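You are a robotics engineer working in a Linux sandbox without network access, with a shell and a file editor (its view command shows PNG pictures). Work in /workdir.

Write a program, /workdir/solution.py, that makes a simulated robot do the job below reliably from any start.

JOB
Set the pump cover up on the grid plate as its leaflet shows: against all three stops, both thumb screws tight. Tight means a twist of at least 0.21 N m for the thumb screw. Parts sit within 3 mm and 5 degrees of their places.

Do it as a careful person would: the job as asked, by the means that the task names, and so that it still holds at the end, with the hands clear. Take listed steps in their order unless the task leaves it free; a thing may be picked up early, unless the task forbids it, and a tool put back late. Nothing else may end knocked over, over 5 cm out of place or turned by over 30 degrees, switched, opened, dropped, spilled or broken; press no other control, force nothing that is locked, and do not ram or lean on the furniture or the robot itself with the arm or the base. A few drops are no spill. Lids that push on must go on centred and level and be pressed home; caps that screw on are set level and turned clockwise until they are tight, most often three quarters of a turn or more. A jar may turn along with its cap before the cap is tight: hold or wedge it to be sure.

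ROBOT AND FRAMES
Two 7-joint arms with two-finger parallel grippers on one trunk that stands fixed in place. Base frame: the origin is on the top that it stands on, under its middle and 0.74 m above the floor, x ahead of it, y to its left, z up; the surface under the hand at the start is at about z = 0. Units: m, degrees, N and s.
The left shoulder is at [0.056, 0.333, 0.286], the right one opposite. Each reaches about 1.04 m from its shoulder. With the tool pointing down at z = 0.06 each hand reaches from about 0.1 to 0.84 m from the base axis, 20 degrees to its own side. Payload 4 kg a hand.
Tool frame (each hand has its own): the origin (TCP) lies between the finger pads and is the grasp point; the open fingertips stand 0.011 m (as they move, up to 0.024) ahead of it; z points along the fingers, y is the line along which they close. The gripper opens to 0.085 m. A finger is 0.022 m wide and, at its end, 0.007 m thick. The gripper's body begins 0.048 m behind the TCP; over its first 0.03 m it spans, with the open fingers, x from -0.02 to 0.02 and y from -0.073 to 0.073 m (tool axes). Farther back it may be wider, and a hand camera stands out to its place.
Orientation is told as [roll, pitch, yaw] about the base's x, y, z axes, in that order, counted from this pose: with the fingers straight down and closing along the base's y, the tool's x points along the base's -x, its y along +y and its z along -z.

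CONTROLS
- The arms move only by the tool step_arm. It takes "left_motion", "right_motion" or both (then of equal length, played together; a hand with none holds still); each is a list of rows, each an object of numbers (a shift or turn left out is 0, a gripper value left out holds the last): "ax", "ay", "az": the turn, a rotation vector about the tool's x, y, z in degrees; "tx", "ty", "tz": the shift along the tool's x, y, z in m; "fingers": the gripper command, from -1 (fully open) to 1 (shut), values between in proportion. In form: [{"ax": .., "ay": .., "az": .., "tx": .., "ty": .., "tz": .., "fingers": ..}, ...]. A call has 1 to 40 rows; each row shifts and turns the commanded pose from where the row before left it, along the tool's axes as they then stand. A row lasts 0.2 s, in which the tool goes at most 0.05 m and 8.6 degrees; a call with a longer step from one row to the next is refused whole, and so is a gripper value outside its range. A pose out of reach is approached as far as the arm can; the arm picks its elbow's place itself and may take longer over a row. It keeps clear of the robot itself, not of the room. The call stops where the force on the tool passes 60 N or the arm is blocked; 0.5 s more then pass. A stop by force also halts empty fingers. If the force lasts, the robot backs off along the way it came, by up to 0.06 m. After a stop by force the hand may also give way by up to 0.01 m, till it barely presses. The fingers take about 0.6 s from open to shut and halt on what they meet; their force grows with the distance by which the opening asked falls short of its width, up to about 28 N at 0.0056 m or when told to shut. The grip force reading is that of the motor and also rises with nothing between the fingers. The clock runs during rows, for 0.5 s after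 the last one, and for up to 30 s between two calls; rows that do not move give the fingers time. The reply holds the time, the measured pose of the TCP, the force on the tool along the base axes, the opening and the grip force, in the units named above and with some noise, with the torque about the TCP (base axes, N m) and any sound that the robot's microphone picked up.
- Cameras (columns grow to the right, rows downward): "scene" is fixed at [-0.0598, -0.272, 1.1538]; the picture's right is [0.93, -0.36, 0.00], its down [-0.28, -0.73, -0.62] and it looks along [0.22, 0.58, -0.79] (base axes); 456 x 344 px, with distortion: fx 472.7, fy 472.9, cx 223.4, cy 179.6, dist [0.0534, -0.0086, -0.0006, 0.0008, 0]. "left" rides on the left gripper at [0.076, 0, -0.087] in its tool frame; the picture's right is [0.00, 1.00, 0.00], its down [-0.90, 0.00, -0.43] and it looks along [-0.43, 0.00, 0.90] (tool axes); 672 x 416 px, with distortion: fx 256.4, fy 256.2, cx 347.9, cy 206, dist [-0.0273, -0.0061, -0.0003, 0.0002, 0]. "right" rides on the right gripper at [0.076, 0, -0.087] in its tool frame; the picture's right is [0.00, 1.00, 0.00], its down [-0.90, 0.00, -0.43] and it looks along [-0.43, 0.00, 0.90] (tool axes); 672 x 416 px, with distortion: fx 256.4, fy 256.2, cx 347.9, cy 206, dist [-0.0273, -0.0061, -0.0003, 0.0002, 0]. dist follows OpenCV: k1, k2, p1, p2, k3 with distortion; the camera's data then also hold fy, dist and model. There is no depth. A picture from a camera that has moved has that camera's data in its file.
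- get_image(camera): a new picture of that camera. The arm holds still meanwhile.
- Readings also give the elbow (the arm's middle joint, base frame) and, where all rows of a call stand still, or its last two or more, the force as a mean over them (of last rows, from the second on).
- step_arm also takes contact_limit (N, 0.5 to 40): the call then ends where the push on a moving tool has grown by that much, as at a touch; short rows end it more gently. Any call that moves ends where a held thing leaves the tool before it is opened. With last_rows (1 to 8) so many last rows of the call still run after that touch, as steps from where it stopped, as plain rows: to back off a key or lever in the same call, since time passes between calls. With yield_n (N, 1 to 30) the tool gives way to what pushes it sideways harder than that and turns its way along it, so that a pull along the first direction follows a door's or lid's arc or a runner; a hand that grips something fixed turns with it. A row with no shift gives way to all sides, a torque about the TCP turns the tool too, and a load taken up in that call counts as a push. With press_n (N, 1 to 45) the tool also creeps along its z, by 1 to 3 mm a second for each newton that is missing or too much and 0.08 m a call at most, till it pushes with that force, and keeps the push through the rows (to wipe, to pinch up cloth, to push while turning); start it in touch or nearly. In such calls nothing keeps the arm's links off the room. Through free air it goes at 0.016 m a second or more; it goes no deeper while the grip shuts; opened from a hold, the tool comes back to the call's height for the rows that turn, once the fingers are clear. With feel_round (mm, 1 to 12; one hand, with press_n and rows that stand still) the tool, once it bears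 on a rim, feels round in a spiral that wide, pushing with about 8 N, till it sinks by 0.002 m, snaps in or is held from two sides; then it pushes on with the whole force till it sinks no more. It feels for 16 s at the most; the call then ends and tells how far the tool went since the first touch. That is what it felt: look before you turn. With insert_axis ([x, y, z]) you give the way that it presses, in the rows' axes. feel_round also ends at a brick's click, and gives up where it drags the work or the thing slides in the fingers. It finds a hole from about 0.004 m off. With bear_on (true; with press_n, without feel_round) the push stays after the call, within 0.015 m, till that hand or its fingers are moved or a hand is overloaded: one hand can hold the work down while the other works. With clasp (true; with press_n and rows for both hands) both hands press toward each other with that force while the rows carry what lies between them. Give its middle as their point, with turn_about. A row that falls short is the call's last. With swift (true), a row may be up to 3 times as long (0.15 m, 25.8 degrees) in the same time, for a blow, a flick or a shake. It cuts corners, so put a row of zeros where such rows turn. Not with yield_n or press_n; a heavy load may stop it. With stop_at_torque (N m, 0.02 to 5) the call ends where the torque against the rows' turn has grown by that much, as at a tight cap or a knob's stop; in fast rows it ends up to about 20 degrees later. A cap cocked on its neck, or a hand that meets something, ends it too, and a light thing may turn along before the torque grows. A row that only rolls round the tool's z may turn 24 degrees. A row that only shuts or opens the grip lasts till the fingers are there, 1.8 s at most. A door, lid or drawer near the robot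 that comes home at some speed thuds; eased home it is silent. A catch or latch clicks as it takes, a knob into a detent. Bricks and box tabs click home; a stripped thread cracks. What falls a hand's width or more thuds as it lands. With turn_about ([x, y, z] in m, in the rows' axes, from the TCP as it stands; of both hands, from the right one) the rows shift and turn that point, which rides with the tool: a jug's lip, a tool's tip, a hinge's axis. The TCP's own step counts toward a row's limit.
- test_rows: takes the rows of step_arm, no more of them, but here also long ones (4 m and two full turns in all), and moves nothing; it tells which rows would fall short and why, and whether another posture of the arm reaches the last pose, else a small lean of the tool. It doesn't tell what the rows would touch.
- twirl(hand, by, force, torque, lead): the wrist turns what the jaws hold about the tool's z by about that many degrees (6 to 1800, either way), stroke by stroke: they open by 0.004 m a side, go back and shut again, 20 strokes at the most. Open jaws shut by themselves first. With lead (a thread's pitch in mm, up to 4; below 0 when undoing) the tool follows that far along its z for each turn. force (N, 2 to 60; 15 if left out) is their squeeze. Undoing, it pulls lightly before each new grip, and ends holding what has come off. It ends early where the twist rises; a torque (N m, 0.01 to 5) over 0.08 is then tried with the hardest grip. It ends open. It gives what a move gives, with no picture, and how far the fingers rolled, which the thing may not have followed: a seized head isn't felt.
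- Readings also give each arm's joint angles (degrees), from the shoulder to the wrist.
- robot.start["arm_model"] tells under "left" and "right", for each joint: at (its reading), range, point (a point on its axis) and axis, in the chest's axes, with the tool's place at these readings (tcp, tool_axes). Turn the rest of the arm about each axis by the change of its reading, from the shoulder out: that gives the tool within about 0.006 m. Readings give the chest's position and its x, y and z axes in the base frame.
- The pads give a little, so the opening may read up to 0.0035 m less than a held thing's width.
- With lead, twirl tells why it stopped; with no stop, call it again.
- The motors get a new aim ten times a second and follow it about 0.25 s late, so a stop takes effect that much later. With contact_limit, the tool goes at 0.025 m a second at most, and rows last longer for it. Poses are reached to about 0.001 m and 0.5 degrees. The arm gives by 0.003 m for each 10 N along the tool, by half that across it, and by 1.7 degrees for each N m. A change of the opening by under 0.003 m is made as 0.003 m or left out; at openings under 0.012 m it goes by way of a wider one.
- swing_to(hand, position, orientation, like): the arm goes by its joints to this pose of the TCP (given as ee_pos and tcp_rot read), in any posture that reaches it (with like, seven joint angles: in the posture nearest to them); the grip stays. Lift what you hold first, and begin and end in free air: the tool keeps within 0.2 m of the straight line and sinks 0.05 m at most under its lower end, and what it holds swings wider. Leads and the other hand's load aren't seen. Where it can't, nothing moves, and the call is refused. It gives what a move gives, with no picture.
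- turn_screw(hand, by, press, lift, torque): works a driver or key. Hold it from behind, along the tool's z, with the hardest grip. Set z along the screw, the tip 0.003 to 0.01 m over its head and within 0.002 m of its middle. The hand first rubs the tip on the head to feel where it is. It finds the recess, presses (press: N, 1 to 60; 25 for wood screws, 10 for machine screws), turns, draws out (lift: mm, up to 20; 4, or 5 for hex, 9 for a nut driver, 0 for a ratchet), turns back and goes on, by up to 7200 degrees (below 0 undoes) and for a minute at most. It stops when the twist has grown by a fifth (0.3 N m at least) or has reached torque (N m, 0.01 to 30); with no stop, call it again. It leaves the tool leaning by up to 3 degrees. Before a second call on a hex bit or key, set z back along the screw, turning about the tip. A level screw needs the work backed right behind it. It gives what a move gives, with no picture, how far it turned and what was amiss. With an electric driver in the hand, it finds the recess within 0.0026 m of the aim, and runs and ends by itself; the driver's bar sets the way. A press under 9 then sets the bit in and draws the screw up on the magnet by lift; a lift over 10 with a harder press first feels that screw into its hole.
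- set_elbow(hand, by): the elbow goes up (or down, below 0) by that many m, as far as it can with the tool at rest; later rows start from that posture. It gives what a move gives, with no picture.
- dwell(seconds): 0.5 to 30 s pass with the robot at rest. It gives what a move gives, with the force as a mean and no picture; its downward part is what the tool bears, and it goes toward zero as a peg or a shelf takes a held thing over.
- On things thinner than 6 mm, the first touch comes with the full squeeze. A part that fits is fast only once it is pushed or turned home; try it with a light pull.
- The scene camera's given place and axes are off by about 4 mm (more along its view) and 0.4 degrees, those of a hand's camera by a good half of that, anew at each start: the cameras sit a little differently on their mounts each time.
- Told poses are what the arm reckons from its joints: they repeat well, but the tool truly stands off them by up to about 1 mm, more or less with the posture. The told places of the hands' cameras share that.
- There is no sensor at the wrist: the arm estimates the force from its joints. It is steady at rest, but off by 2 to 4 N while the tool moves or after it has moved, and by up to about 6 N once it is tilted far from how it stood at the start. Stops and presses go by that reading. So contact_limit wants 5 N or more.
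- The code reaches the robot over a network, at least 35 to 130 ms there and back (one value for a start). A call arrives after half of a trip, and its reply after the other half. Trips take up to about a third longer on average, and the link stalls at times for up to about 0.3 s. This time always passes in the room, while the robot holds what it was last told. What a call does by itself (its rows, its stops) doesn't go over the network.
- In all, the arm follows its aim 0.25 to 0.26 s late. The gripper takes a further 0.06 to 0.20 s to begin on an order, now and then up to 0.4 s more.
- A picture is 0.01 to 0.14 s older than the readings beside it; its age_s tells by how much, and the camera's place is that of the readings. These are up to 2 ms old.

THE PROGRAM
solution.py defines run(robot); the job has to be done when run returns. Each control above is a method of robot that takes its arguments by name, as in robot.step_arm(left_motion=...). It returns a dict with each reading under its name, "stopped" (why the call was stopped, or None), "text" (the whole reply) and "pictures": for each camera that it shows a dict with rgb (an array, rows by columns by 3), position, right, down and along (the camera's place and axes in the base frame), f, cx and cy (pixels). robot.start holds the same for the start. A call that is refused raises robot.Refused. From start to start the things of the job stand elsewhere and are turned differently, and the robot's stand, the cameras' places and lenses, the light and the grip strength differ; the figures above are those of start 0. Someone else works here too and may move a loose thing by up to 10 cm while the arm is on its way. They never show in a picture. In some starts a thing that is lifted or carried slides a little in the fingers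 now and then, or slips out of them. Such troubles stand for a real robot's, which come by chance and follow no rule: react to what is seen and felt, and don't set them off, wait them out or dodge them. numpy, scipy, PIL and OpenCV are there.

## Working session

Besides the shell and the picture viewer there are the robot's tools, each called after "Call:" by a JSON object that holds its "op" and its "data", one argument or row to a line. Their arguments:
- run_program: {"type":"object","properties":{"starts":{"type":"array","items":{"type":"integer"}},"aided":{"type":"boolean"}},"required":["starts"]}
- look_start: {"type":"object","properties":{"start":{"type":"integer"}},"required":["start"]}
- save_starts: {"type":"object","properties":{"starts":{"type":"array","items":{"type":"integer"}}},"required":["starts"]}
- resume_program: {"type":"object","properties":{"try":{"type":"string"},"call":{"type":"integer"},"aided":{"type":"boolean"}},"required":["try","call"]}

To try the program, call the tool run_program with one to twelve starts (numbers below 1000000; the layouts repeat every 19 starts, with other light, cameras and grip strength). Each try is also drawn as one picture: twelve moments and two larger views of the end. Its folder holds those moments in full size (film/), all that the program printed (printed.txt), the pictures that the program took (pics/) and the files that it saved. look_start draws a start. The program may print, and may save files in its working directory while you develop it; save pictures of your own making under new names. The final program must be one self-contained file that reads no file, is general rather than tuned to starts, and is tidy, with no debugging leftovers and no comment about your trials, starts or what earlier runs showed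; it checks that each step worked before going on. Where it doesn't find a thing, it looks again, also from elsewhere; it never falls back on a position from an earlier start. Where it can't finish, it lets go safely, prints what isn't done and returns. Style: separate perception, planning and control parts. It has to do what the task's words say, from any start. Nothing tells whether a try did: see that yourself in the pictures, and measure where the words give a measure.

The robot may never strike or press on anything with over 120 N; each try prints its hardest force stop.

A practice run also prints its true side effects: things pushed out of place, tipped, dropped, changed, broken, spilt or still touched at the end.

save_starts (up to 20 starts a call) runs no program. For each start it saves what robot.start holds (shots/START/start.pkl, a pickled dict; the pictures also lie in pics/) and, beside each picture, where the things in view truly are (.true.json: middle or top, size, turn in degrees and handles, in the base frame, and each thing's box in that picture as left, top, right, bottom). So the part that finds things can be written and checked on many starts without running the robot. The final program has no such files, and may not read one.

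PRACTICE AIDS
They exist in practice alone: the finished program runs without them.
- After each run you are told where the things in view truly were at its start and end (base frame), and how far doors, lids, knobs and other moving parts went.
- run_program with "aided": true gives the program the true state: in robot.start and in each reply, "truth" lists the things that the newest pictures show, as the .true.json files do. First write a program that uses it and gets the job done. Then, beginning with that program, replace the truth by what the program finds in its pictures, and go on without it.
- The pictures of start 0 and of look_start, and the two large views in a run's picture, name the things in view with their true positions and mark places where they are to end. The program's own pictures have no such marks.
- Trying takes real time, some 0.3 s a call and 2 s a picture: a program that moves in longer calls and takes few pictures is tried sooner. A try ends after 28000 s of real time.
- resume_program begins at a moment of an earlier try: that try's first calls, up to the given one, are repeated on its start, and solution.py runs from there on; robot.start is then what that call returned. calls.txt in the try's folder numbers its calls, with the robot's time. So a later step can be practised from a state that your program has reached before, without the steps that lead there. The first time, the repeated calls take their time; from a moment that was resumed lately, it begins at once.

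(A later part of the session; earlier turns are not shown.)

```bash
cd /workdir && cat src/36_holds.py src/38_moves.py
```

```text
# ======================================================================================
# Planning: ways to hold a part, and room for the hand
# ======================================================================================

@dataclass(frozen=True)
class Zone:
    """Where the pads can bear on a part, in millimetres: across its y once it is spun about its z."""
    width: float
    zs: tuple
    xs: tuple = (0, 0)
    spin: float = 0.0
    cost: float = 0.0


ZONES = {
    REST: [Zone(19.6, (13, 32))],
    STOP: [Zone(15.8, (13, 48))],
    POST: [Zone(17.8, (13, 40))],
    TOWER: [Zone(26, (59.5, 75), (-6, 6)), Zone(30, (59.5, 75), spin=30, cost=1.0), Zone(9.8, (17, 54), cost=0.6)],
    SCREW: [Zone(28, (57, 68)), Zone(15.8, (46, 57), cost=0.5), Zone(7.6, (15, 46), cost=0.8)],
    STRAP: [Zone(20, (0, 11.8), (-30, 38)), Zone(20, (0, 11.8), (-38, 30), spin=180)],
    COVER: [Zone(33.6, (12, 34), spin=spin) for spin in (90, 270)]}
LEANS = np.radians(np.arange(-150, 151, 15))
STEEPEST = np.radians(62)
STAND_OFF = 0.08
PAD_HALF_WIDTH, PAD_LENGTH, PALM = 0.011, 0.037, -0.048


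@dataclass(frozen=True, eq=False)
class Holds:
    """Places of the TCP in a part's frame that share one orientation and one opening."""
    width: float
    R: np.ndarray
    places: np.ndarray
    costs: np.ndarray


@lru_cache(maxsize=None)
def holds_of(kind):
    """The ways to hold a part so that the pads bear well on it and nothing else of the hand touches it."""
    families = []
    for zone, lean in itertools.product(ZONES[kind], [0.0] if kind.flat else LEANS):
        spun, R = turn_about(2, np.radians(zone.spin)), tool_turn(np.radians(zone.spin), lean)
        width, tip = zone.width * MM, fingertip(zone.width * MM)
        contact = MM * np.array([(x, 0, z) for x in np.arange(zone.xs[0], zone.xs[1] + 1, 2)
                                 for z in np.arange(zone.zs[0], zone.zs[1] + .1, 1)]) @ spun.T
        places = MM * np.array([(x, 0, z) for x in np.arange(zone.xs[0] - 28, zone.xs[1] + 29, 2)
                                for z in np.arange(zone.zs[0] - 29, zone.zs[1] + 29, 2)]) @ spun.T
        x, _, z = np.moveaxis((contact - places[:, None]) @ R, -1, 0)
        depth = np.minimum(PAD_HALF_WIDTH - np.abs(x), np.minimum(tip - z, z - tip + PAD_LENGTH))
        length = np.max([np.where(depth > 0.001, a, -1).max(1) - np.where(depth > 0.001, a, 1).min(1)
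                         for a in (x, z)], 0)
        depth = depth.max(1)
        good = (length > 0.0055) & (depth > 0.003)
        places, length, depth = places[good], length[good], depth[good]
        x, y, z = np.moveaxis((kind.some_skin(2500) - places[:, None]) @ R, -1, 0)
        between = (((np.abs(x) < PAD_HALF_WIDTH + 0.002) & (z < tip + 0.002))
                   | ((np.abs(x) < 0.022) & (z < tip - PAD_LENGTH + 0.001)))
        good = ~(between & ((np.abs(y) > width / 2 + 0.0006) | (z < PALM + 0.004))).any(1)
        costs = zone.cost + 0.008 / (length + 0.001) + 0.004 / depth
        if kind is STRAP:
            costs += 15 * np.abs(places[:, 0] - 0.024)
        if good.any():
            families.append(Holds(width, R, places[good], costs[good]))
    return families


def spins_of(kind, pose):
    """The poses that look the same as this one; for a round part, a ring of them."""
    R = pose.R
    if not kind.facets:
        across = level_across(pose) if 15 < tilt_of(pose) < 165 else unit(np.cross(pose.axis, [1.0, 0.0, 0.0]))
        R = np.column_stack([np.cross(across, pose.axis), across, pose.axis])
    count = kind.facets or 24
    return [Pose(pose.p, R @ turn_about(2, 2 * np.pi * i / count)) for i in range(count)]


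class Clearance:
    """How far it is sideways from a point to the nearest thing that stands as high as it."""
    CELL, STEP, FAR = 0.001, 0.002, 0.1
    TIGHT = 0.0015

    def __init__(self, plate, points):
        self.low = np.array([*(plate.p[:2] - [0.42, 0.55]), -self.STEP])
        self.size = np.array([self.CELL, self.CELL, self.STEP])
        self.shape = np.array([720, 980, 55])
        heights = np.zeros(self.shape[:2], np.float32)
        np.maximum.at(heights, self.cells(points)[:2], points[:, 2].astype(np.float32))
        heights = cv2.morphologyEx(heights, cv2.MORPH_CLOSE, np.ones((3, 3), np.uint8))
        self.room = np.zeros(self.shape[[2, 0, 1]], np.uint8)
        for level in range(1, self.shape[2]):
            free = (heights < (level - 1) * self.STEP + 0.0005).astype(np.uint8)
            self.room[level] = 2 * np.minimum(cv2.distanceTransform(free, cv2.DIST_L2, 5), self.FAR / self.CELL)

    def cells(self, points):
        index = np.clip((points - self.low) / self.size, 0, self.shape - 1).astype(np.int32)
        return index[..., 0], index[..., 1], index[..., 2]

    def beside(self, points):
        i, j, level = self.cells(points)
        return (self.room[level, i, j] - 1.0) * self.CELL / 2

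    def for_hand(self, width, R, places, margin=0.0, coarseness=1):
        """The room round a hand that is just open enough for this width, at each place."""
        points, gaps = hand_skin(width + 2 * self.TIGHT, coarseness)
        points = points @ R.T - (gaps[:, None] + margin) * UP
        points = points[np.argsort(points[:, 2])]
        room = self.beside(places[:, None] + points[:8]).min(1)
        points = points[points[:, 2] + places[:, 2].min() < self.shape[2] * self.STEP]
        alive = room >= self.TIGHT
        if len(points) and alive.any():
            room[alive] = self.beside(places[alive, None] + points).min(1)
        return room

    def cost(self, width, R, places, exact):
        """What the lack of room costs at each place; infinite where the hand does not fit."""
        room = self.for_hand(width, R, places, coarseness=1 if exact else 4)
        fits = room >= self.TIGHT
        if exact and fits.any() and R[2, 2] > -0.98:
            for back in (STAND_OFF / 3, STAND_OFF):
                room[fits] = np.minimum(room, self.for_hand(width, R, places - back * R[:, 2]))[fits]
            fits = room >= self.TIGHT
        cost = np.where(fits, 0.008 / (np.maximum(room, 0) + self.TIGHT), np.inf)
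        if fits.any():
            cost[fits] += 0.5 * (self.for_hand(width, R, places[fits], 0.002, coarseness=4) < self.TIGHT)
        return cost

    def opening(self, width, tool):
        """The opening that leaves as much room inside the fingers as outside them."""
        room = self.for_hand(width, tool.R, tool.p[None])[0]
        return width + 2 * float(np.clip((self.TIGHT + room) / 2, 0.002, 0.008))


# ======================================================================================
# Planning: which part goes where, and in which hand
# ======================================================================================

@dataclass(frozen=True, eq=False)
class Stance:
    """How the hand stands at one end of a move."""
    part_pose: Pose
    tool: Pose
    posture: np.ndarray
    opening: float

    @property
    def stand_off(self):
        return self.tool.shifted(-STAND_OFF * self.tool.axis)


@dataclass(frozen=True, eq=False)
class Goal:
    """A pose to bring a part to: in a seat of the plate, or else on the bench."""
    pose: Pose
    seat: Seat = None


@dataclass(frozen=True, eq=False)
class Move:
    arm: object
    part: Part
    goal: Goal
    width: float
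    pick: Stance
    place: Stance
    cost: float


def cheapest(moves):
    return min((move for move in moves if move), key=lambda move: move.cost, default=None)


class Planner:
    """Plans moves for the bench as it is now. Each arm comes with its free space, and the
    setbacks are (arm, tool pose) pairs that did not work."""
    EASY = 8.0

    def __init__(self, bench, spaces, setbacks):
        self.bench, self.spaces, self.setbacks = bench, spaces, setbacks
        self.maps = {}

    def clearance(self, *without):
        if without not in self.maps:
            self.maps = {without: Clearance(self.bench.plate, self.bench.obstacles(without))}
        return self.maps[without]

    def reach(self, arm, p, R):
        """For each tool pose the best posture to come down to it in, and what that costs."""
        space, chain = self.spaces[arm], arm.chain
        postures, costs = np.zeros((len(p), 7)), np.full(len(p), np.inf)
        q, index = chain.postures(p, R, FEW_SWIVELS)
        cost = 0.08 * travel(arm.posture, q)
        for back, lift in ((0, 0), (0, TRAVEL_FLOOR + 0.02), (STAND_OFF, 0.07)):
            if len(q):
                there, reached = chain.solve(q, p[index] - back * R[index, :, 2] + lift * UP, R[index], rounds=5)
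                gaps = space.gaps(there)
                cost = cost + strain(chain, there) / 2 + 15 * np.maximum(0.035 - gaps, 0)
                good = reached & (chain.slack(there) > MIN_SLACK) & (gaps > (0.012 if lift else 0.002))
                q, index, cost = q[good], index[good], cost[good]
        for i in np.argsort(-cost):
            postures[index[i]], costs[index[i]] = q[i], cost[i]
        for failed, tool in self.setbacks:
            if failed is arm:
                near = np.linalg.norm(p - tool.p, axis=-1) < 0.03
                costs += 1.5 * near * ((R * tool.R).sum((1, 2)) > 2.85)
        return postures, costs

    def transfer(self, part, goals, without=None, limit=np.inf):
        """The cheapest move that takes a part straight to one of these goals, or None."""
        clearance = self.clearance(*(without or [part]))
        starts = [(pose, None) for pose in spins_of(part.kind, part.pose)]
        ends = [(pose, goal) for goal in goals for pose in spins_of(part.kind, goal.pose)]
        families = []
        for holds in holds_of(part.kind):
            picks, places = self.handy(holds, starts, 0.6), self.handy(holds, ends, 0.2)
            if picks and places:
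                least = holds.costs.min() + sum(min(way[2] for way in ways) for ways in (picks, places))
                families.append((least, holds, picks, places))
        best = None
        for least, *family in sorted(families, key=lambda family: family[0]):
            if least + 1.5 < (best.cost if best else limit):
                best = cheapest([best, self.best_of(part, clearance, *family)])
        return best

    @staticmethod
    def handy(holds, poses, most_roll):
        """Of these (pose, goal) pairs, those that keep the hand upright enough, each with a cost."""
        ways = []
        for pose, goal in poses:
            R = pose.R @ holds.R
            tilt, roll = angle_between(R[:, 2], -UP), abs(R[2, 1])
            if tilt < STEEPEST and roll < most_roll:
                ways.append((pose, goal, 1.1 * tilt + 2 * roll))
        return ways

    def best_of(self, part, clearance, holds, *both):
        """The cheapest move with one family of holds and these ways to pick and to place."""
        places, costs, both = holds.places, holds.costs, list(both)
        for exact in (False, True):
            tables = []
            for end, ways in enumerate(both):
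                table = np.array([clearance.cost(holds.width, pose.R @ holds.R, pose(places), exact) + cost
                                  for pose, _, cost in ways])
                useful = np.isfinite(table).any(1)
                if not useful.any():
                    return None
                both[end] = list(itertools.compress(ways, useful))
                tables.append(table[useful])
            if not exact:
                worth = [costs + tables[0].min(0) + tables[1].min(0)]
                worth += [worth[0] - table.min(0).clip(0, 9) + table.clip(0, 9).mean(0) for table in tables]
                keep = np.unique(np.argsort(worth, axis=1)[:, :6])
                places, costs = places[keep], costs[keep]
        moves = []
        for arm in self.spaces:
            reaches = [self.reach(arm, np.array([pose(places[i]) for (pose, *_), i in zip(ways, table.argmin(1))]),
                                  np.array([pose.R @ holds.R for pose, *_ in ways]))
                       for ways, table in zip(both, tables)]
            (q0, reach0), (q1, reach1) = reaches
            total = (costs + (tables[0] + reach0[:, None])[:, None] + (tables[1] + reach1[:, None])
                     + 0.08 * travel(q0[:, None], q1)[..., None])
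            i, j, k = np.unravel_index(total.argmin(), total.shape)
            if np.isfinite(total[i, j, k]):
                stances = []
                for (pose, *_), q in ((both[0][i], q0[i]), (both[1][j], q1[j])):
                    tool = pose * Pose(places[k], holds.R)
                    stances.append(Stance(pose, tool, q, clearance.opening(holds.width, tool)))
                moves.append(Move(arm, part, both[1][j][1], holds.width, *stances, total[i, j, k]))
        return cheapest(moves)

    def upright_over(self, point, yaws):
        """The best arm, tool pose and posture for working straight down at a point."""
        R = np.array([tool_turn(yaw) for yaw in yaws])
        options = []
        for arm in self.spaces:
            postures, costs = self.reach(arm, np.tile(point, (len(R), 1)), R)
            options.append((costs.min(), arm, Pose(point, R[costs.argmin()]), postures[costs.argmin()]))
        cost, *choice = min(options, key=lambda option: option[0])
        if not np.isfinite(cost):
            raise Setback("neither arm reaches there")
        return choice

    def spare_holes(self, part):
        """Goals in the free holes along the plate's front."""
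        if part.kind.flat:
            return []
        depth = -PLATE_TOP if part.kind is SCREW else -PEG_LENGTH
        goals = [self.goal_of(Seat(part.kind, hole, depth)) for hole in SPARE_HOLES]
        return [goal for goal in goals if not self.in_the_way(Part(part.kind, goal.pose), 0.012)][:3]

    def spare_spots(self, part, shun=()):
        """Goals on the roomiest free spots of the bench, where the part lies on its side or face."""
        plate, kind = self.bench.plate, part.kind
        spots = plate(flat_grid(np.arange(-0.28, 0.27, 0.01), np.arange(-0.3, 0.15, 0.01), 0.001 - PLATE_TOP))
        spots = spots.reshape(-1, 3)
        room = self.clearance(part).beside(spots)
        posts = [MAST_BALLS[0], *(arm.chain.base for arm in self.spaces), *shun]
        room = np.min([room] + [np.linalg.norm((spots - post[:3])[:, :2], axis=1) - 0.08 for post in posts], 0)
        worth = np.where(room > np.linalg.norm(kind.corners - kind.middle, axis=1).max() + 0.005,
                         room - 0.08 * np.linalg.norm(spots - part.middle, axis=1), -1)
        goals = []
        while worth.max() > -1 and len(goals) < 36:
            spot = spots[worth.argmax()]
            worth[np.linalg.norm(spots - spot, axis=1) < 0.07] = -1
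            for yaw in np.radians(range(0, 360, 30)):
                pose = centred(kind, spot, turn_about(2, yaw) @ turn_about(1, 0 if kind.flat else np.radians(kind.lying)))
                goals.append(Goal(pose.shifted(-pose(kind.corners)[:, 2].min() * UP)))
        return goals

    def goal_of(self, seat):
        return Goal(self.bench.plate * seat.pose, seat)

    def in_the_way(self, part, gap):
        """The loose parts that lie over this one."""
        return [other for other in self.bench.loose() if other is not part and part.lies_under(other, gap)]

    def set_aside(self, part, shun):
        """A move that takes a part out of the way, to somewhere far from these points."""
        holes = [goal for goal in self.spare_holes(part)
                 if all(np.linalg.norm(goal.pose.p - point) > 0.06 for point in shun)]
        return ((part.kind is not SCREW and holes and self.transfer(part, holes))
                or self.transfer(part, self.spare_spots(part, shun) + holes))

    def by_way_of(self, part, stations, goals):
        """A move to a station from which the part can go on to one of the goals, at the cost of both."""
        for _ in range(4):
            move = self.transfer(part, stations) if stations else None
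            if move is None:
                return None
            onward = self.transfer(Part(part.kind, move.goal.pose), goals, without=[part])
            if onward:
                return replace(move, cost=move.cost + onward.cost - 3)
            stations = [goal for goal in stations if np.linalg.norm(goal.pose.p - move.goal.pose.p) > 0.025]
        return None

    def making_room(self, part, goals):
        """A move that takes away a neighbour which keeps the hand from the part or from its goal."""
        ends = [part.middle, goals[0].pose.p]

        def distance(other):
            return min(np.linalg.norm(other.middle - end) for end in ends)

        near = sorted((other for other in self.bench.loose() if other is not part and distance(other) < 0.12),
                      key=distance)
        for crowd in [[other] for other in near[:3]] + [near] * (len(near) > 1):
            onward = self.transfer(part, goals, without=[part, *crowd])
            for other in crowd if onward else []:
                move = self.set_aside(other, ends)
                if move:
                    return replace(move, cost=move.cost + onward.cost - 3)
        return None

    def towards(self, seat):
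        """The next move on the way to filling a seat, or None."""
        goal = self.goal_of(seat)
        parts = [part for part in self.bench.loose() if part.kind is seat.kind]
        blockers = self.in_the_way(Part(seat.kind, goal.pose), 0.022 if seat.kind in (COVER, SCREW) else 0.003)
        if any(blocker not in parts for blocker in blockers) or len(blockers) > 1:
            return cheapest(self.set_aside(blocker, [goal.pose.p]) for blocker in blockers)
        parts = blockers or parts
        free = [part for part in parts if not self.in_the_way(part, -0.0015)]
        if not free:
            return cheapest(self.set_aside(other, [part.middle, goal.pose.p])
                            for part in parts for other in self.in_the_way(part, -0.0015))
        best = None
        for part in sorted(free, key=lambda part: tilt_of(part.pose)):
            best = cheapest([best, self.transfer(part, [goal], limit=best.cost if best else np.inf)])
        for part in free:
            holes = self.spare_holes(part)
            for plan in (lambda: self.by_way_of(part, holes, [goal]),
                         lambda: self.making_room(part, [goal, *holes]),
                         lambda: self.by_way_of(part, self.spare_spots(part), [goal, *holes])):
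                if best is None or best.cost > self.EASY:
                    best = cheapest([best, plan()])
        return best
```

```bash
cd /workdir && cat src/40_arm.py src/50_look.py
```

```text
# ======================================================================================
# Control: one arm
# ======================================================================================

class Setback(Exception):
    """A step did not work; the job may go on in another way."""


class Refusal(Setback):
    """The robot did not take a call, and nothing moved."""


def steps(start, goal, length, turn=np.radians(7.5)):
    """Poses on the straight way from start to goal, no farther apart than this."""
    twist = np.concatenate([goal.p - start.p, rotation_vector(goal.R @ start.R.T)])
    count = int(np.ceil(max(np.linalg.norm(twist[:3]) / length, np.linalg.norm(twist[3:]) / turn, 1)))
    return [start.nudged(twist * (i + 1) / count) for i in range(count)]


class Arm:
    """One arm with its gripper and camera, and its latest readings."""
    TOUCH = 7.0

    def __init__(self, rig, side):
        start = rig.robot.start
        self.rig, self.side = rig, side
        self.chain = Chain(start["arm_model"][side], np.array(start["chest position"]))
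        self.camera = Camera(start["pictures"][side])
        self.load = None        # the part in the fingers, with its pose in the tool frame
        self.read(start)
        self.aim = self.pose    # the commanded pose, from which rows count

    def read(self, reply):
        def reading(name):
            return np.array(reply[f"{self.side}_{name}"], float)

        if f"{self.side}_ee_pos" in reply:
            turn = Rotation.from_euler("xyz", reading("tcp_rot"), degrees=True).as_matrix()
            self.pose = Pose(reading("ee_pos"), turn @ TOOL_DOWN)
            self.posture = np.radians(reading("joint angles"))
            self.opening = float(reading("opening"))

    def picture(self):
        picture = self.rig.call("get_image", camera=self.side)["pictures"][self.side]
        return View(self.camera, picture, self.pose, self.opening)

    def play(self, rows, **options):
        """Plays rows, and returns why they were stopped, or None."""
        stopped = self.rig.call("step_arm", **{f"{self.side}_motion": rows}, **options)["stopped"]
        if stopped or "press_n" in options:
            self.aim = self.pose
        return stopped

    def follow(self, poses, **options):
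        for first in range(0, len(poses), 40):
            rows = []
            for pose in poses[first:first + 40]:
                step, self.aim = self.aim.inverse() * pose, pose
                numbers = [*step.p, *np.degrees(rotation_vector(step.R))]
                rows.append(dict(zip(("tx", "ty", "tz", "ax", "ay", "az"), map(float, numbers))))
            stopped = self.play(rows, **options)
            if stopped:
                return stopped
        return None

    def glide(self, goal, pace=0.03):
        """Goes straight to a pose through free air."""
        for _ in range(2):
            stopped = self.follow(steps(self.aim, goal, pace))
            if stopped:
                raise Setback(f"the {self.side} hand was stopped: {stopped}")
            if np.linalg.norm(self.pose.p - goal.p) < 0.0025:
                return
            self.aim = self.pose
        raise Setback(f"the {self.side} hand did not get there")

    def feel(self, goal, slowly=0.015, force=TOUCH):
        """Goes straight towards a pose, the last part slowly, until it touches something.
        Returns how far short of the pose it ended."""
        way = goal.p - self.aim.p
        poses = [self.aim]
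        if np.linalg.norm(way) > slowly + 0.002:
            poses += steps(self.aim, goal.shifted(-slowly * unit(way)), 0.004)
        self.follow(poses[1:] + steps(poses[-1], goal, 0.0015), contact_limit=force)
        return float((goal.p - self.pose.p) @ unit(way))

    def settle(self, goal):
        """Creeps sideways to a pose, making up for the joints' friction."""
        self.follow(steps(self.aim, Pose(np.append(goal.p[:2], self.aim.p[2]), goal.R), 0.001))
        for _ in range(6):
            error = (goal.p - self.pose.p) * [1, 1, 0]
            if np.abs(error).max() < 0.0003:
                return
            self.follow([self.aim.shifted(0.7 * np.clip(error, -0.001, 0.001))])

    def press(self, direction, force, seconds=1.0, **options):
        """Pushes along a direction with a steady force."""
        return self.play([{}] * round(seconds / 0.2), press_n=force,
                         insert_axis=(self.pose.R.T @ direction).tolist(), **options)

    def open_to(self, opening):
        self.play([{"fingers": float(np.clip(1 - 2 * opening / FULL_OPENING, -1, 1))}])

    def swing(self, posture, splits=2):
        """Moves the joints straight to a posture; in shorter legs where the robot refuses."""
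        goal = self.chain.tool(posture)
        angles = Rotation.from_matrix(goal.R @ TOOL_DOWN).as_euler("xyz", degrees=True)
        try:
            reply = self.rig.call("swing_to", hand=self.side, position=goal.p.tolist(),
                                  orientation=angles.tolist(), like=np.degrees(posture).tolist())
        except Refusal:
            if not splits:
                return self.glide(goal)
            self.swing((self.posture + posture) / 2, splits - 1)
            return self.swing(posture, splits - 1)
        self.aim = self.pose if reply["stopped"] else goal
        if reply["stopped"]:
            raise Setback(f"the {self.side} arm was stopped: {reply['stopped']}")
        return None

    def twirl(self, **arguments):
        """Turns what lies between the fingers, and returns why that was stopped, or None."""
        stopped = self.rig.call("twirl", hand=self.side, **arguments)["stopped"]
        self.aim = self.pose
        return stopped

    def balls(self):
        """Balls that cover the fingers and what they hold."""
        if self.load is None:
            return finger_balls(self.opening)
        points = self.load.pose(self.load.kind.some_skin(40))
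        return np.concatenate([finger_balls(self.opening), np.column_stack([points, np.full(len(points), 0.006)])])


# ======================================================================================
# Control: getting about. One arm works while the other waits, high over its own side.
# ======================================================================================

class Rig:
    """The robot's two arms."""

    def __init__(self, robot):
        self.robot = robot
        self.arms = [Arm(self, side) for side in ("left", "right")]
        self.plate = None
        self.parking = {}

    def call(self, name, **arguments):
        try:
            reply = getattr(self.robot, name)(**arguments)
        except self.robot.Refused as refusal:
            raise Refusal(f"{name} was refused: {refusal}") from None
        for arm in self.arms:
            arm.read(reply)
        return reply

    def other(self, arm):
        return self.arms[arm is self.arms[0]]

    def space(self, arm):
        other = self.other(arm)
        return FreeSpace(arm.chain, self.plate, other.chain, other.posture, arm.balls())

    def work_space(self, arm):
        """An arm's free space for gripping, once the other one is parked."""
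        other = self.other(arm)
        parked = self.parking.get(other)
        if parked is None:
            parked = parking_postures(self.space(other), other.posture)[0]
        return FreeSpace(arm.chain, self.plate, other.chain, parked, finger_balls(0.036))

    def rise(self, arm):
        lift = self.space(arm).floor_lift(arm.posture[None])[0]
        if lift > 0.004:
            arm.glide(arm.pose.shifted(lift * UP))

    def travel_to(self, arm, postures):
        """Takes an arm to the first of these postures to which there is a clear way."""
        self.rise(arm)
        for posture in postures[:4]:
            path = self.space(arm).path(arm.posture, posture)
            if path:
                for corner in path:
                    for leg in swings(arm.chain, arm.posture, corner):
                        arm.swing(leg)
                return
        raise Setback(f"there is no clear way for the {arm.side} arm")

    def park(self, arm):
        if arm not in self.parking or np.abs(self.parking[arm] - arm.posture).max() > 0.1:
            self.rise(arm)
            self.travel_to(arm, parking_postures(self.space(arm), arm.posture))
            self.parking[arm] = arm.posture

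    def call_on(self, arm):
        self.park(self.other(arm))

    def hover_posture(self, arm, tool, posture):
        """The posture like this one that has the hand at travelling height over a pose."""
        low, _ = arm.chain.solve(posture[None], tool.p[None], tool.R[None], rounds=8)
        lift = max(self.space(arm).floor_lift(low)[0], 0)
        high, reached = arm.chain.solve(low, (tool.p + lift * UP)[None], tool.R[None], rounds=8)
        if not reached[0] or arm.chain.slack(high[0]) < MIN_SLACK / 2:
            raise Setback(f"the {arm.side} arm does not reach")
        return high[0]

    def come_down_to(self, arm, tool, posture):
        """Brings the hand to a pose from above, or straight there if it is close."""
        step = arm.pose.inverse() * tool
        if np.linalg.norm(step.p) > 0.015 or np.linalg.norm(rotation_vector(step.R)) > 0.15:
            self.travel_to(arm, [self.hover_posture(arm, tool, posture)])
        arm.glide(tool)


# ======================================================================================
# Control: looking
# ======================================================================================

class Lookout:
    """Moves the cameras about, and keeps the knowledge of the bench up to date."""

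    def __init__(self, rig):
        self.rig = rig
        self.chance = np.random.default_rng(1)
        self.plates = {}        # the plate's pose as each arm has it
        rig.plate = self.first_sight_of_plate()
        self.bench = Bench(rig.plate)

    def first_sight_of_plate(self):
        rig, pictures = self.rig, self.rig.robot.start["pictures"]
        scene = Camera(pictures["scene"])
        views = [View(arm.camera, pictures[arm.side], arm.pose, arm.opening) for arm in rig.arms]
        plate = find_plate(views + [View(scene, pictures["scene"])])
        for arm in rig.arms:
            if plate is None:
                rig.park(arm)
                views.append(arm.picture())
                plate = find_plate(views + [View(scene, rig.call("get_image", camera="scene")["pictures"]["scene"])])
        if plate is None:
            raise Setback("the grid plate was not found")
        return plate

    def tour(self, arm, postures):
        views = []
        for posture in postures:
            with suppress(Setback):
                self.rig.travel_to(arm, [posture])
                views.append(arm.picture())
        return views

    def calibrate(self, arm, views):
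        sightings = [(view, *measure_grid(view, self.rig.plate, 0.008)) for view in views]
        sightings = [sighting for sighting in sightings if len(sighting[1]) >= 8]
        if len(sightings) >= 2:
            arm.camera.mount, self.plates[arm] = calibrate(sightings, self.rig.plate)
            arm.camera.white = plate_colour([view for view, _, _ in sightings], self.plates[arm])
            self.rig.plate = self.bench.plate = self.plates[arm]

    def survey(self):
        """Looks the whole bench over; the first time, each camera is also calibrated on the plate."""
        rig, views, earlier = self.rig, [], []
        points = rig.plate(flat_grid(np.arange(-.37, .36, .03), np.arange(-.33, .22, .03), 0)).reshape(-1, 3)
        feet = np.array([MAST_BALLS[0, :2]] + [arm.chain.base[:2] for arm in rig.arms])
        points = points[np.linalg.norm(points[:, None, :2] - feet, axis=-1).min(1) > 0.06]
        for arm in sorted(rig.arms, key=lambda arm: abs(np.linalg.norm(arm.chain.base - rig.plate.p) - 0.45)):
            rig.call_on(arm)
            postures = survey_postures(rig.space(arm), arm.camera, arm.posture, points, 2.5, earlier, self.chance)
            taken = self.tour(arm, postures)
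            if arm not in self.plates:
                taken += self.tour(arm, plate_postures(rig.space(arm), arm.posture, rig.plate, self.chance))
                self.calibrate(arm, taken)
            views += taken
        self.bench.take_stock(views)

    def close_views(self, arm, point, count, earlier=(), then=None):
        """New views of a point, each from another side than those before it."""
        views, things = [], self.bench.parts + self.bench.holders
        for _ in range(count):
            places = [*earlier, *(view.pose.p for view in views)]
            with suppress(Setback):
                self.rig.travel_to(arm, close_postures(self.rig.space(arm), arm.camera, arm.posture,
                                                       arm.posture if then is None else then,
                                                       point, places, things, self.chance))
                views.append(arm.picture())
        return views

    def confirm(self, part, views):
        """Brings a part's pose up to date from close views, and forgets whatever they show to have gone.
        Returns whether all is as it was thought to be."""
        bench = self.bench
        pose, sureness = identify(part.kind, part.middle, views, bench.blocks, [part.pose])
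        others = [other for other in bench.parts if other is not part and other.kind is part.kind]
        if sureness > SURE and not any(other.covers(pose(part.kind.middle), 0.002) for other in others):
            part.pose = pose
        else:
            bench.forget(part)
        return not bench.review(views) and part in bench.parts

    def search(self, arm, point):
        """Looks round a point for what has changed; if a part is still missing, looks everywhere."""
        views = self.close_views(arm, point * [1, 1, 0] + 0.02 * UP, 3)
        self.bench.review(views)
        self.bench.search_near(views, point)
        if self.bench.missing():
            self.survey()

    def seated_pose(self, arm, part, view):
        """Where a view shows a part on the plate, measured against the holes round it, or None."""
        bench = self.bench
        plate = relocate_plate(view, self.plates[arm])
        shift = plate * bench.plate.inverse()
        if part.kind is COVER:
            view = view.without(other for other in bench.parts if other.kind not in (COVER, REST))
        pose = just_placed(part.kind, shift * part.pose, view)
        return pose and shift.inverse() * pose
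```

```bash
cd /workdir && cat src/52_hand.py src/54_job.py exp/spies.py exp/all.py dev.py
```

```text
# ======================================================================================
# Control: handling the parts
# ======================================================================================

HOVER = {STRAP: 0.024, SCREW: 0.054, COVER: 0.032}
PEG_HOVER = 0.026
COVER_CLEAR, COVER_HOME = np.array([0.002, -0.002, 0.0]), np.array([-0.0012, 0.0009, 0.0])
SCREW_PITCH, SCREW_TORQUE = 1.25, 0.33
SCREW_GRIP_HEIGHT = 0.077


class Transfer:
    """Carries out one move, from the sighting of its part to the look at where it ended."""

    def __init__(self, lookout, move):
        self.lookout, self.rig, self.bench = lookout, lookout.rig, lookout.bench
        self.move, self.arm, self.part, self.kind = move, move.arm, move.part, move.part.kind

    def holding(self):
        return -0.0065 < self.arm.opening - self.move.width < 0.003

    def let_go(self, opening):
        arm = self.arm
        arm.open_to(opening)
        arm.load = None
        arm.glide(arm.aim.shifted(-STAND_OFF * arm.aim.axis), pace=0.015)

    def look_at_load(self):
        arm, view = self.arm, self.arm.picture()
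        held = in_hand(self.kind, arm.load.pose, view) if self.holding() else None
        if held is None:
            raise Setback(f"the {self.kind.name} is not in the fingers as it should be")
        arm.load = Part(self.kind, held)
        return view

    def grip(self, tool, part_pose, opening):
        """Goes in from the stand-off and takes hold."""
        arm = self.arm
        if arm.feel(tool) > 0.003:
            self.let_go(opening)
            raise Setback(f"the hand met something on its way to a {self.kind.name}")
        arm.open_to(0.0)
        arm.load = Part(self.kind, between_pads(self.kind, arm.pose.inverse() * part_pose))
        try:
            self.look_at_load()
        except Setback:
            self.let_go(opening)
            raise

    def pick(self):
        arm, stance = self.arm, self.move.pick
        arm.open_to(stance.opening)
        self.rig.come_down_to(arm, stance.stand_off, stance.posture)
        self.grip(stance.tool, stance.part_pose, stance.opening)
        out = stance.part_pose.axis if tilt_of(stance.part_pose) < 15 else UP
        arm.glide(arm.aim.shifted(0.03 * out), pace=0.008)

    def tool_for(self, plate, offset):
        """The tool pose that brings the load to its goal, for this pose of the plate."""
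        goal = plate * self.bench.plate.inverse() * self.move.place.part_pose
        return goal.shifted(plate.R @ offset) * self.arm.load.pose.inverse()

    def lower(self, tool, slowly, into_hole):
        """Sets the load down, feeling for the hole if it lands on the rim. Returns whether it got there."""
        arm = self.arm
        short = arm.feel(tool.shifted(-0.001 * UP), slowly)
        for _ in range(2 * into_hole):
            if short > 0.0035:
                arm.press(-UP, 10.0, feel_round=4)
                short = arm.pose.p[2] - tool.p[2] + 0.001
            if short > 0.002:
                short = arm.feel(arm.aim.shifted(-short * UP))
        return short < 0.0035

    def place(self):
        arm, stance, seat = self.arm, self.move.place, self.move.goal.seat
        height = HOVER.get(self.kind, PEG_HOVER)
        offset = COVER_CLEAR * (self.kind is COVER and seat is not None)
        plate = self.lookout.plates[arm]
        for _ in range(3):
            self.rig.come_down_to(arm, self.tool_for(plate, offset).shifted((height + 0.004) * UP), stance.posture)
            plate = relocate_plate(self.look_at_load(), self.lookout.plates[arm])
            tool = self.tool_for(plate, offset)
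            if angle_between(tool.axis, stance.tool.axis) > np.radians(25):
                break
            arm.glide(tool.shifted((height - 0.006) * UP))
            if self.lower(tool, height, into_hole=seat is not None and self.kind is not COVER):
                return self.seat_cover(plate) if offset.any() else self.release(plate)
            arm.glide(arm.aim.shifted((tool.p[2] + height - arm.aim.p[2]) * UP), pace=0.008)
        raise Setback(f"a {self.kind.name} did not go into its place")

    def release(self, plate):
        """Lets go, and looks where the part has ended."""
        arm, part = self.arm, self.part
        part.pose = self.bench.plate * plate.inverse() * arm.pose * arm.load.pose
        self.let_go(self.move.place.opening)
        pose = self.lookout.seated_pose(arm, part, arm.picture())
        if pose is None:
            raise Setback(f"a {self.kind.name} did not stay where it was put")
        part.pose = pose

    def seat_cover(self, plate):
        """Slides the cover over its rests until it bears on all three stops."""
        arm = self.arm
        for attempt in range(4):
            if attempt:
                pose = plate * self.bench.plate.inverse() * self.part.pose
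                self.grip(pose * hold, pose, self.move.place.opening)
            hold = arm.load.pose.inverse()
            arm.settle(self.tool_for(plate, COVER_HOME))
            self.release(plate)
            if against_stops(self.bench.plate.inverse() * self.part.pose):
                return
        raise Setback("the cover does not stay against its stops")

    def put_back(self):
        """Sets whatever is still in the fingers down where it came from, or else where the hand is."""
        arm, stance = self.arm, self.move.pick
        with suppress(Setback):
            if arm.opening > 0.004:
                self.rig.come_down_to(arm, stance.tool.shifted(0.035 * UP), stance.posture)
        if arm.opening > 0.004:
            arm.feel(arm.aim.shifted((stance.tool.p[2] - 0.003 - arm.aim.p[2]) * UP))
        self.let_go(stance.opening)


def turn_down(lookout, screw, seat, arm, tool, posture):
    """Turns a thumb screw with the hand straight over it. Returns whether it came tight."""
    rig, bench = lookout.rig, lookout.bench
    rig.call_on(arm)
    arm.open_to(0.04)
    rig.come_down_to(arm, tool.shifted(0.05 * UP), posture)
    tool = relocate_plate(arm.picture(), lookout.plates[arm]) * bench.plate.inverse() * tool
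    stopped, before = None, tool.p[2]
    if arm.feel(tool) < 0.003:
        for by in (1800, 720):
            stopped = stopped or arm.twirl(by=by, force=15, torque=SCREW_TORQUE, lead=SCREW_PITCH)
    sunk = min(before - arm.pose.p[2], SCREW_TRAVEL)
    arm.glide(arm.aim.shifted(0.07 * UP), pace=0.015)
    height = max(bench.plate.inverse()(screw.pose.p)[2] - sunk, -SCREW_TRAVEL)
    screw.pose = (bench.plate * seat.pose).shifted(height * UP)
    return "torque asked for" in (stopped or "")


# ======================================================================================
# The job
# ======================================================================================

class Job:
    """Works through the leaflet, step by step."""
    TRIES = 12

    def __init__(self, robot):
        self.rig = Rig(robot)
        self.lookout = Lookout(self.rig)
        self.bench = self.lookout.bench
        self.setbacks, self.tight = [], set()

    def planner(self, arms=None):
        spaces = {arm: self.rig.work_space(arm) for arm in arms or self.lookout.plates}
        return Planner(self.bench, spaces, self.setbacks)

    def sighted(self, move):
        """The move as it is best made once its part has been seen from near by, or None if things
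        are not as they were thought to be."""
        rig, arm, part, stance = self.rig, move.arm, move.part, move.pick
        rig.call_on(arm)
        hover = rig.hover_posture(arm, stance.stand_off, stance.posture)
        views = self.lookout.close_views(arm, part.middle, 1 if tilt_of(part.pose) < 10 else 2,
                                         [(stance.stand_off * CAMERA_IN_TOOL).p], hover)
        if not self.bench.review(views):
            arm.open_to(stance.opening)
            rig.come_down_to(arm, stance.stand_off, stance.posture)
            if self.lookout.confirm(part, views + [arm.picture()]):
                return self.planner([arm]).transfer(part, [move.goal])
        self.lookout.search(arm, part.middle)
        return None

    def carry_out(self, move):
        """Makes a move; after a setback, frees the hand and finds out how things stand."""
        arm, transfer = move.arm, None
        try:
            move = self.sighted(move)
            if move:
                transfer = Transfer(self.lookout, move)
                transfer.pick()
                transfer.place()
        except Setback as setback:
            print(f"Setback: {setback}.")
            self.setbacks += [(arm, move.pick.tool), (arm, move.place.tool)]
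            if transfer:
                if arm.load:
                    transfer.put_back()
                self.bench.forget(move.part)
                self.lookout.search(arm, arm.pose.p + STAND_OFF * arm.pose.axis)

    def fill(self, seat):
        surveyed = False
        for _ in range(self.TRIES):
            if self.bench.part_in(seat):
                return
            move = self.planner().towards(seat)
            if move:
                self.carry_out(move)
            elif surveyed:
                break
            else:
                self.lookout.survey()
            surveyed = not move
        if not self.bench.part_in(seat):
            raise Setback(f"no way was found to bring the {seat} into place")

    def tighten(self, seat):
        screw = self.bench.part_in(seat)
        self.tight.discard(seat)
        for _ in range(3):
            height = self.bench.plate.inverse()(screw.pose.p)[2] + SCREW_GRIP_HEIGHT
            stance = self.planner().upright_over(self.bench.plate(seat.pose(height * UP)), np.radians(range(0, 360, 30)))
            if turn_down(self.lookout, screw, seat, *stance):
                self.tight.add(seat)
                return
        raise Setback(f"the {seat} did not come tight")

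    def step(self, seat):
        self.fill(seat)
        screws = [seat for seat in LEAFLET if seat.kind is SCREW]
        if seat is screws[-1]:
            for screw in [*screws, screws[0]]:
                self.tighten(screw)

    def finish(self):
        for arm in self.rig.arms:
            self.rig.park(arm)

import sys; sys.path.insert(0,'/workdir'); import dev
G=globals()
def _d(a,b,k):
    c=np.zeros(3) if k.flat else k.middle
    return f"d{np.round((a(c)-b(c))*1e3,1).tolist()} r{np.round(np.degrees(rotation_vector(a.R@b.R.T)),1).tolist()}"
def install():
    S=dev.spy
    S(Planner,'towards',lambda m,s,seat: dev.describe(m,s.bench,G) if m else 'NONE')
    S(Job,'sighted',lambda m,s,m0: dev.describe(m,s.bench,G) if m else 'NONE')
    S(G,'in_hand',lambda r,k,held,v: 'NONE' if r is None else _d(r,held,k)+f" like {likeness(k,v.tool*r,v.with_free(v.free*0+1))[1]:.2f} agree {support(k,v.tool*r,v.with_free(v.free*0+1))}")
    S(G,'relocate_plate',lambda r,v,p: _d(r,p,PLATE)+f" holes {len(measure_grid(v,p,search=.003)[0])}")
    S(G,'identify',lambda r,k,pt,v,b,e=(): e and (f"{r[1]:.2f} T{tilt_of(r[0]):.0f} "+_d(r[0],e[0],k) if r[0] else 'NONE'))
    S(Bench,'review',lambda r,s,*a: r and 'GONE '+str([(p.kind.name,p.middle.round(3).tolist()) for p in r]))
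    S(Bench,'take_stock',lambda r,s,v: f"{len(v)} views, {len(s.holders)} holders; "+'; '.join(f"{p.kind.name} {np.round(s.plate.inverse()(p.middle)*1e3).astype(int).tolist()} T{tilt_of(p.pose):.0f}" for p in s.parts))
    S(Transfer,'release',lambda r,s,p: 'ended '+_d(s.part.pose,s.move.place.part_pose,s.kind))
    S(Lookout,'calibrate',lambda r,s,a,v: f"{a.side} {a in s.plates and (s.plates[a].p.round(4),round(np.degrees(s.plates[a].yaw),2))} mount {_d(a.camera.mount,CAMERA_IN_TOOL,PLATE)}")
    S(G,'bearing_on_stops',lambda r,c: str((r*1e3).round(2)))
    S(G,'just_placed',lambda r,k,p,v: 'NONE' if r is None else _d(r,p,k)+f" like {likeness(k,r,v)[1]:.2f} agree {support(k,r,v)}")
    import builtins
    G['print']=lambda *a: (dev.trace('PRINT',*a),builtins.print(*a))
def whole(robot,ck=None,upto=15):
    install(); robot=dev.Traced(robot)
    if ck:
        robot.n=int(ck.split('/')[-1]); job=dev.restore(f'/workdir/runs/{ck.split("/")[0]}/ck/{robot.n}.gz',G,robot)
    else:
        job=Job(robot); job.lookout.survey()
    for seat in LEAFLET[:upto]:
        if job.bench.part_in(seat) and (seat is not LEAFLET[12] or len(job.tight)==2): continue
        dev.checkpoint(job,G,str(seat))
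        job.step(seat)
    dev.checkpoint(job,G,'end')
    b=job.bench; arm=min(job.lookout.plates,key=lambda a:a.pose.p[2])
    if b.part_in(LEAFLET[8]):
        for v in job.lookout.close_views(arm,b.plate([0,0,.03]),3):
            p=job.lookout.seated_pose(arm,b.part_in(LEAFLET[8]),v)
            if p: print('bearing',(bearing_on_stops(b.plate.inverse()*p)*1e3).round(2))
    job.finish()

def run(robot): whole(robot)
import pickle, copy, glob, time as _time
import numpy as np
class Logged:
    def __init__(s, robot):
        s.r=robot; s.Refused=robot.Refused; s.start=robot.start; s.f=open('log.pkl','wb'); s.n=0
        s.put('start',{},robot.start,True)
    def put(s,name,kw,o,keep=False):
        if isinstance(o,dict):
            o=dict(o)
            if not keep: o['pictures']={k:{a:b for a,b in v.items() if a!='rgb'} for k,v in o.get('pictures',{}).items()}
            if 'truth' in o: s.truth=o['truth']
        pickle.dump((name,kw,o),s.f); s.f.flush()
    def __getattr__(s,name):
        def f(**kw):
            try: o=getattr(s.r,name)(**kw)
            except s.Refused as e:
                s.put(name,kw,str(e)); raise
            s.n+=1
            s.put(name,kw,o); return o
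        return f
def load(run,rgb=True):
    import cv2
    L=[];f=open(run+'/log.pkl','rb')
    while True:
        try: L.append(pickle.load(f))
        except EOFError: break
    files=[p for p in sorted(glob.glob(run+'/pics/*.png'),key=lambda p:int(p.split('/')[-1].split('_')[0]))]
    n=sum(len(o['pictures']) for _,_,o in L[1:] if isinstance(o,dict))
    files=files[len(files)-n:]
    for name,kw,o in L[1:]:
        if isinstance(o,dict):
            for k,v in o['pictures'].items():
                v['file']=files.pop(0); assert k in v['file']
                if rgb: v['rgb']=cv2.imread(v['file'])[:,:,::-1].copy()
    return L
class Replay:
    class Refused(Exception): pass
    class End(BaseException): pass
    def __init__(s,run,stop=None):
        s.L=load(run); s.start=s.L[0][2]; s.n=0; s.stop=stop or len(s.L)-1
    def __getattr__(s,name):
        def f(**kw):
            if s.n>=s.stop: raise s.End('end of log')
            s.n+=1; n,k,o=s.L[s.n]
            if n!=name: raise s.End(f'diverged at {s.n}: {name} vs {n}')
            if isinstance(o,str): raise s.Refused(o)
            return o
        return f

# ---- tracing and checkpoints
import io,sys,os,functools,traceback
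def trace(*a):
    with open('trace.txt','a') as f: print(*a,file=f)
def fmt(name,kw,o,last):
    if isinstance(o,str): return f'{name} REFUSED {o[:150]}'
    if name=='get_image': return 'img '+kw['camera']
    side='left' if 'left_motion' in kw or kw.get('hand')=='left' else 'right'
    rows=kw.get(side+'_motion',[]); opt={k:(np.round(v,2).tolist() if not isinstance(v,str) else v) for k,v in kw.items() if not k.endswith('motion') and k not in('position','orientation','like','hand')}
    d=np.array([[r.get(k,0) for k in('tx','ty','tz')] for r in rows]).sum(0)*1e3 if rows else ''
    g=[round(r['fingers'],2) for r in rows if 'fingers' in r]
    r=lambda k,n,f=1: np.round(np.array(o[side+'_'+k])*f,n).tolist()
    return f"{name[:5]} {side[0]} t{o['time']:.0f} {len(rows) or ''} {np.round(d,1).tolist() if rows else ''} {g or ''} {opt or ''} -> {r('ee_pos',1,1e3)} {r('tcp_rot',1)} F{r('ft_force',0)} o{r('opening',1,1e3)}"+(f" STOP {o['stopped']}" if o['stopped'] else '')
class Traced(Logged):
    def put(s,name,kw,o,keep=False):
        Logged.put(s,name,kw,o,keep)
        if name!='start': trace(f'  #{s.n}',fmt(name,kw,o,None))
        if isinstance(o,dict) and (name in('twirl','turn_screw') or 'feel_round' in kw or 'press_n' in kw): trace('     TEXT',o['text'].split('time:')[0][:500].replace('\n',' '),'|',o['text'][-250:].replace('\n',' '))
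def dumps(obj,G,robot=None):
    ids={id(v):k for k,v in G.items() if type(v).__name__=='Kind' or isinstance(v,type) and v.__module__==G['__name__']}
    ids.update({id(v):('HOLDERS',i) for i,v in enumerate(G['HOLDERS'])}); ids.update({id(v):('LEAFLET',i) for i,v in enumerate(G['LEAFLET'])})
    if robot is not None: ids[id(robot)]='@robot'
    class P(pickle.Pickler):
        def persistent_id(s,o): return ids.get(id(o))
    b=io.BytesIO(); P(b,protocol=2).dump(obj); return b.getvalue()
def loads(data,G,robot=None):
    class U(pickle.Unpickler):
        def persistent_load(s,k): return robot if k=='@robot' else G[k[0]][k[1]] if isinstance(k,tuple) else G[k]
    return U(io.BytesIO(data)).load()
def checkpoint(job,G,label):
    import gzip
    robot=job.rig.robot; os.makedirs('ck',exist_ok=True)
    for a in job.rig.arms: a.camera.masks={}
    with gzip.open(f'ck/{robot.n}.gz','wb',compresslevel=1) as f: f.write(dumps(job,G,robot))
    trace(f'== CK {robot.n} {label}')
def restore(path,G,robot=None):
    import gzip
    return loads(gzip.open(path).read(),G,robot)
def describe(m,b,G):
    lean=lambda st: np.degrees(G['angle_between'](st.tool.axis,[0,0,-1.]))*np.sign(st.tool.R[2,0]+1e-9)
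    u=b.plate.inverse()(m.part.middle)
    return f"{m.arm.side[0]} {m.part.kind.name} ({u[0]:.3f},{u[1]:.3f}) T{G['tilt_of'](m.part.pose):.0f} -> {m.goal.seat.hole if m.goal.seat else 'bench'} w{m.width*1e3:.0f} lean {lean(m.pick):.0f}/{lean(m.place):.0f} gap {(m.pick.opening-m.width)*500:.1f}/{(m.place.opening-m.width)*500:.1f} cost {m.cost:.1f}"
def spy(owner,name,after):
    get=owner.__getitem__ if isinstance(owner,dict) else lambda n:getattr(owner,n)
    f=get(name)
    @functools.wraps(f)
    def g(*a,**k):
        t=_time.process_time(); r=f(*a,**k); s=after(r,*a,**k)
        if s: trace(f'[{name} {_time.process_time()-t:.1f}s]',s)
        return r
    owner.__setitem__(name,g) if isinstance(owner,dict) else setattr(owner,name,g)
```

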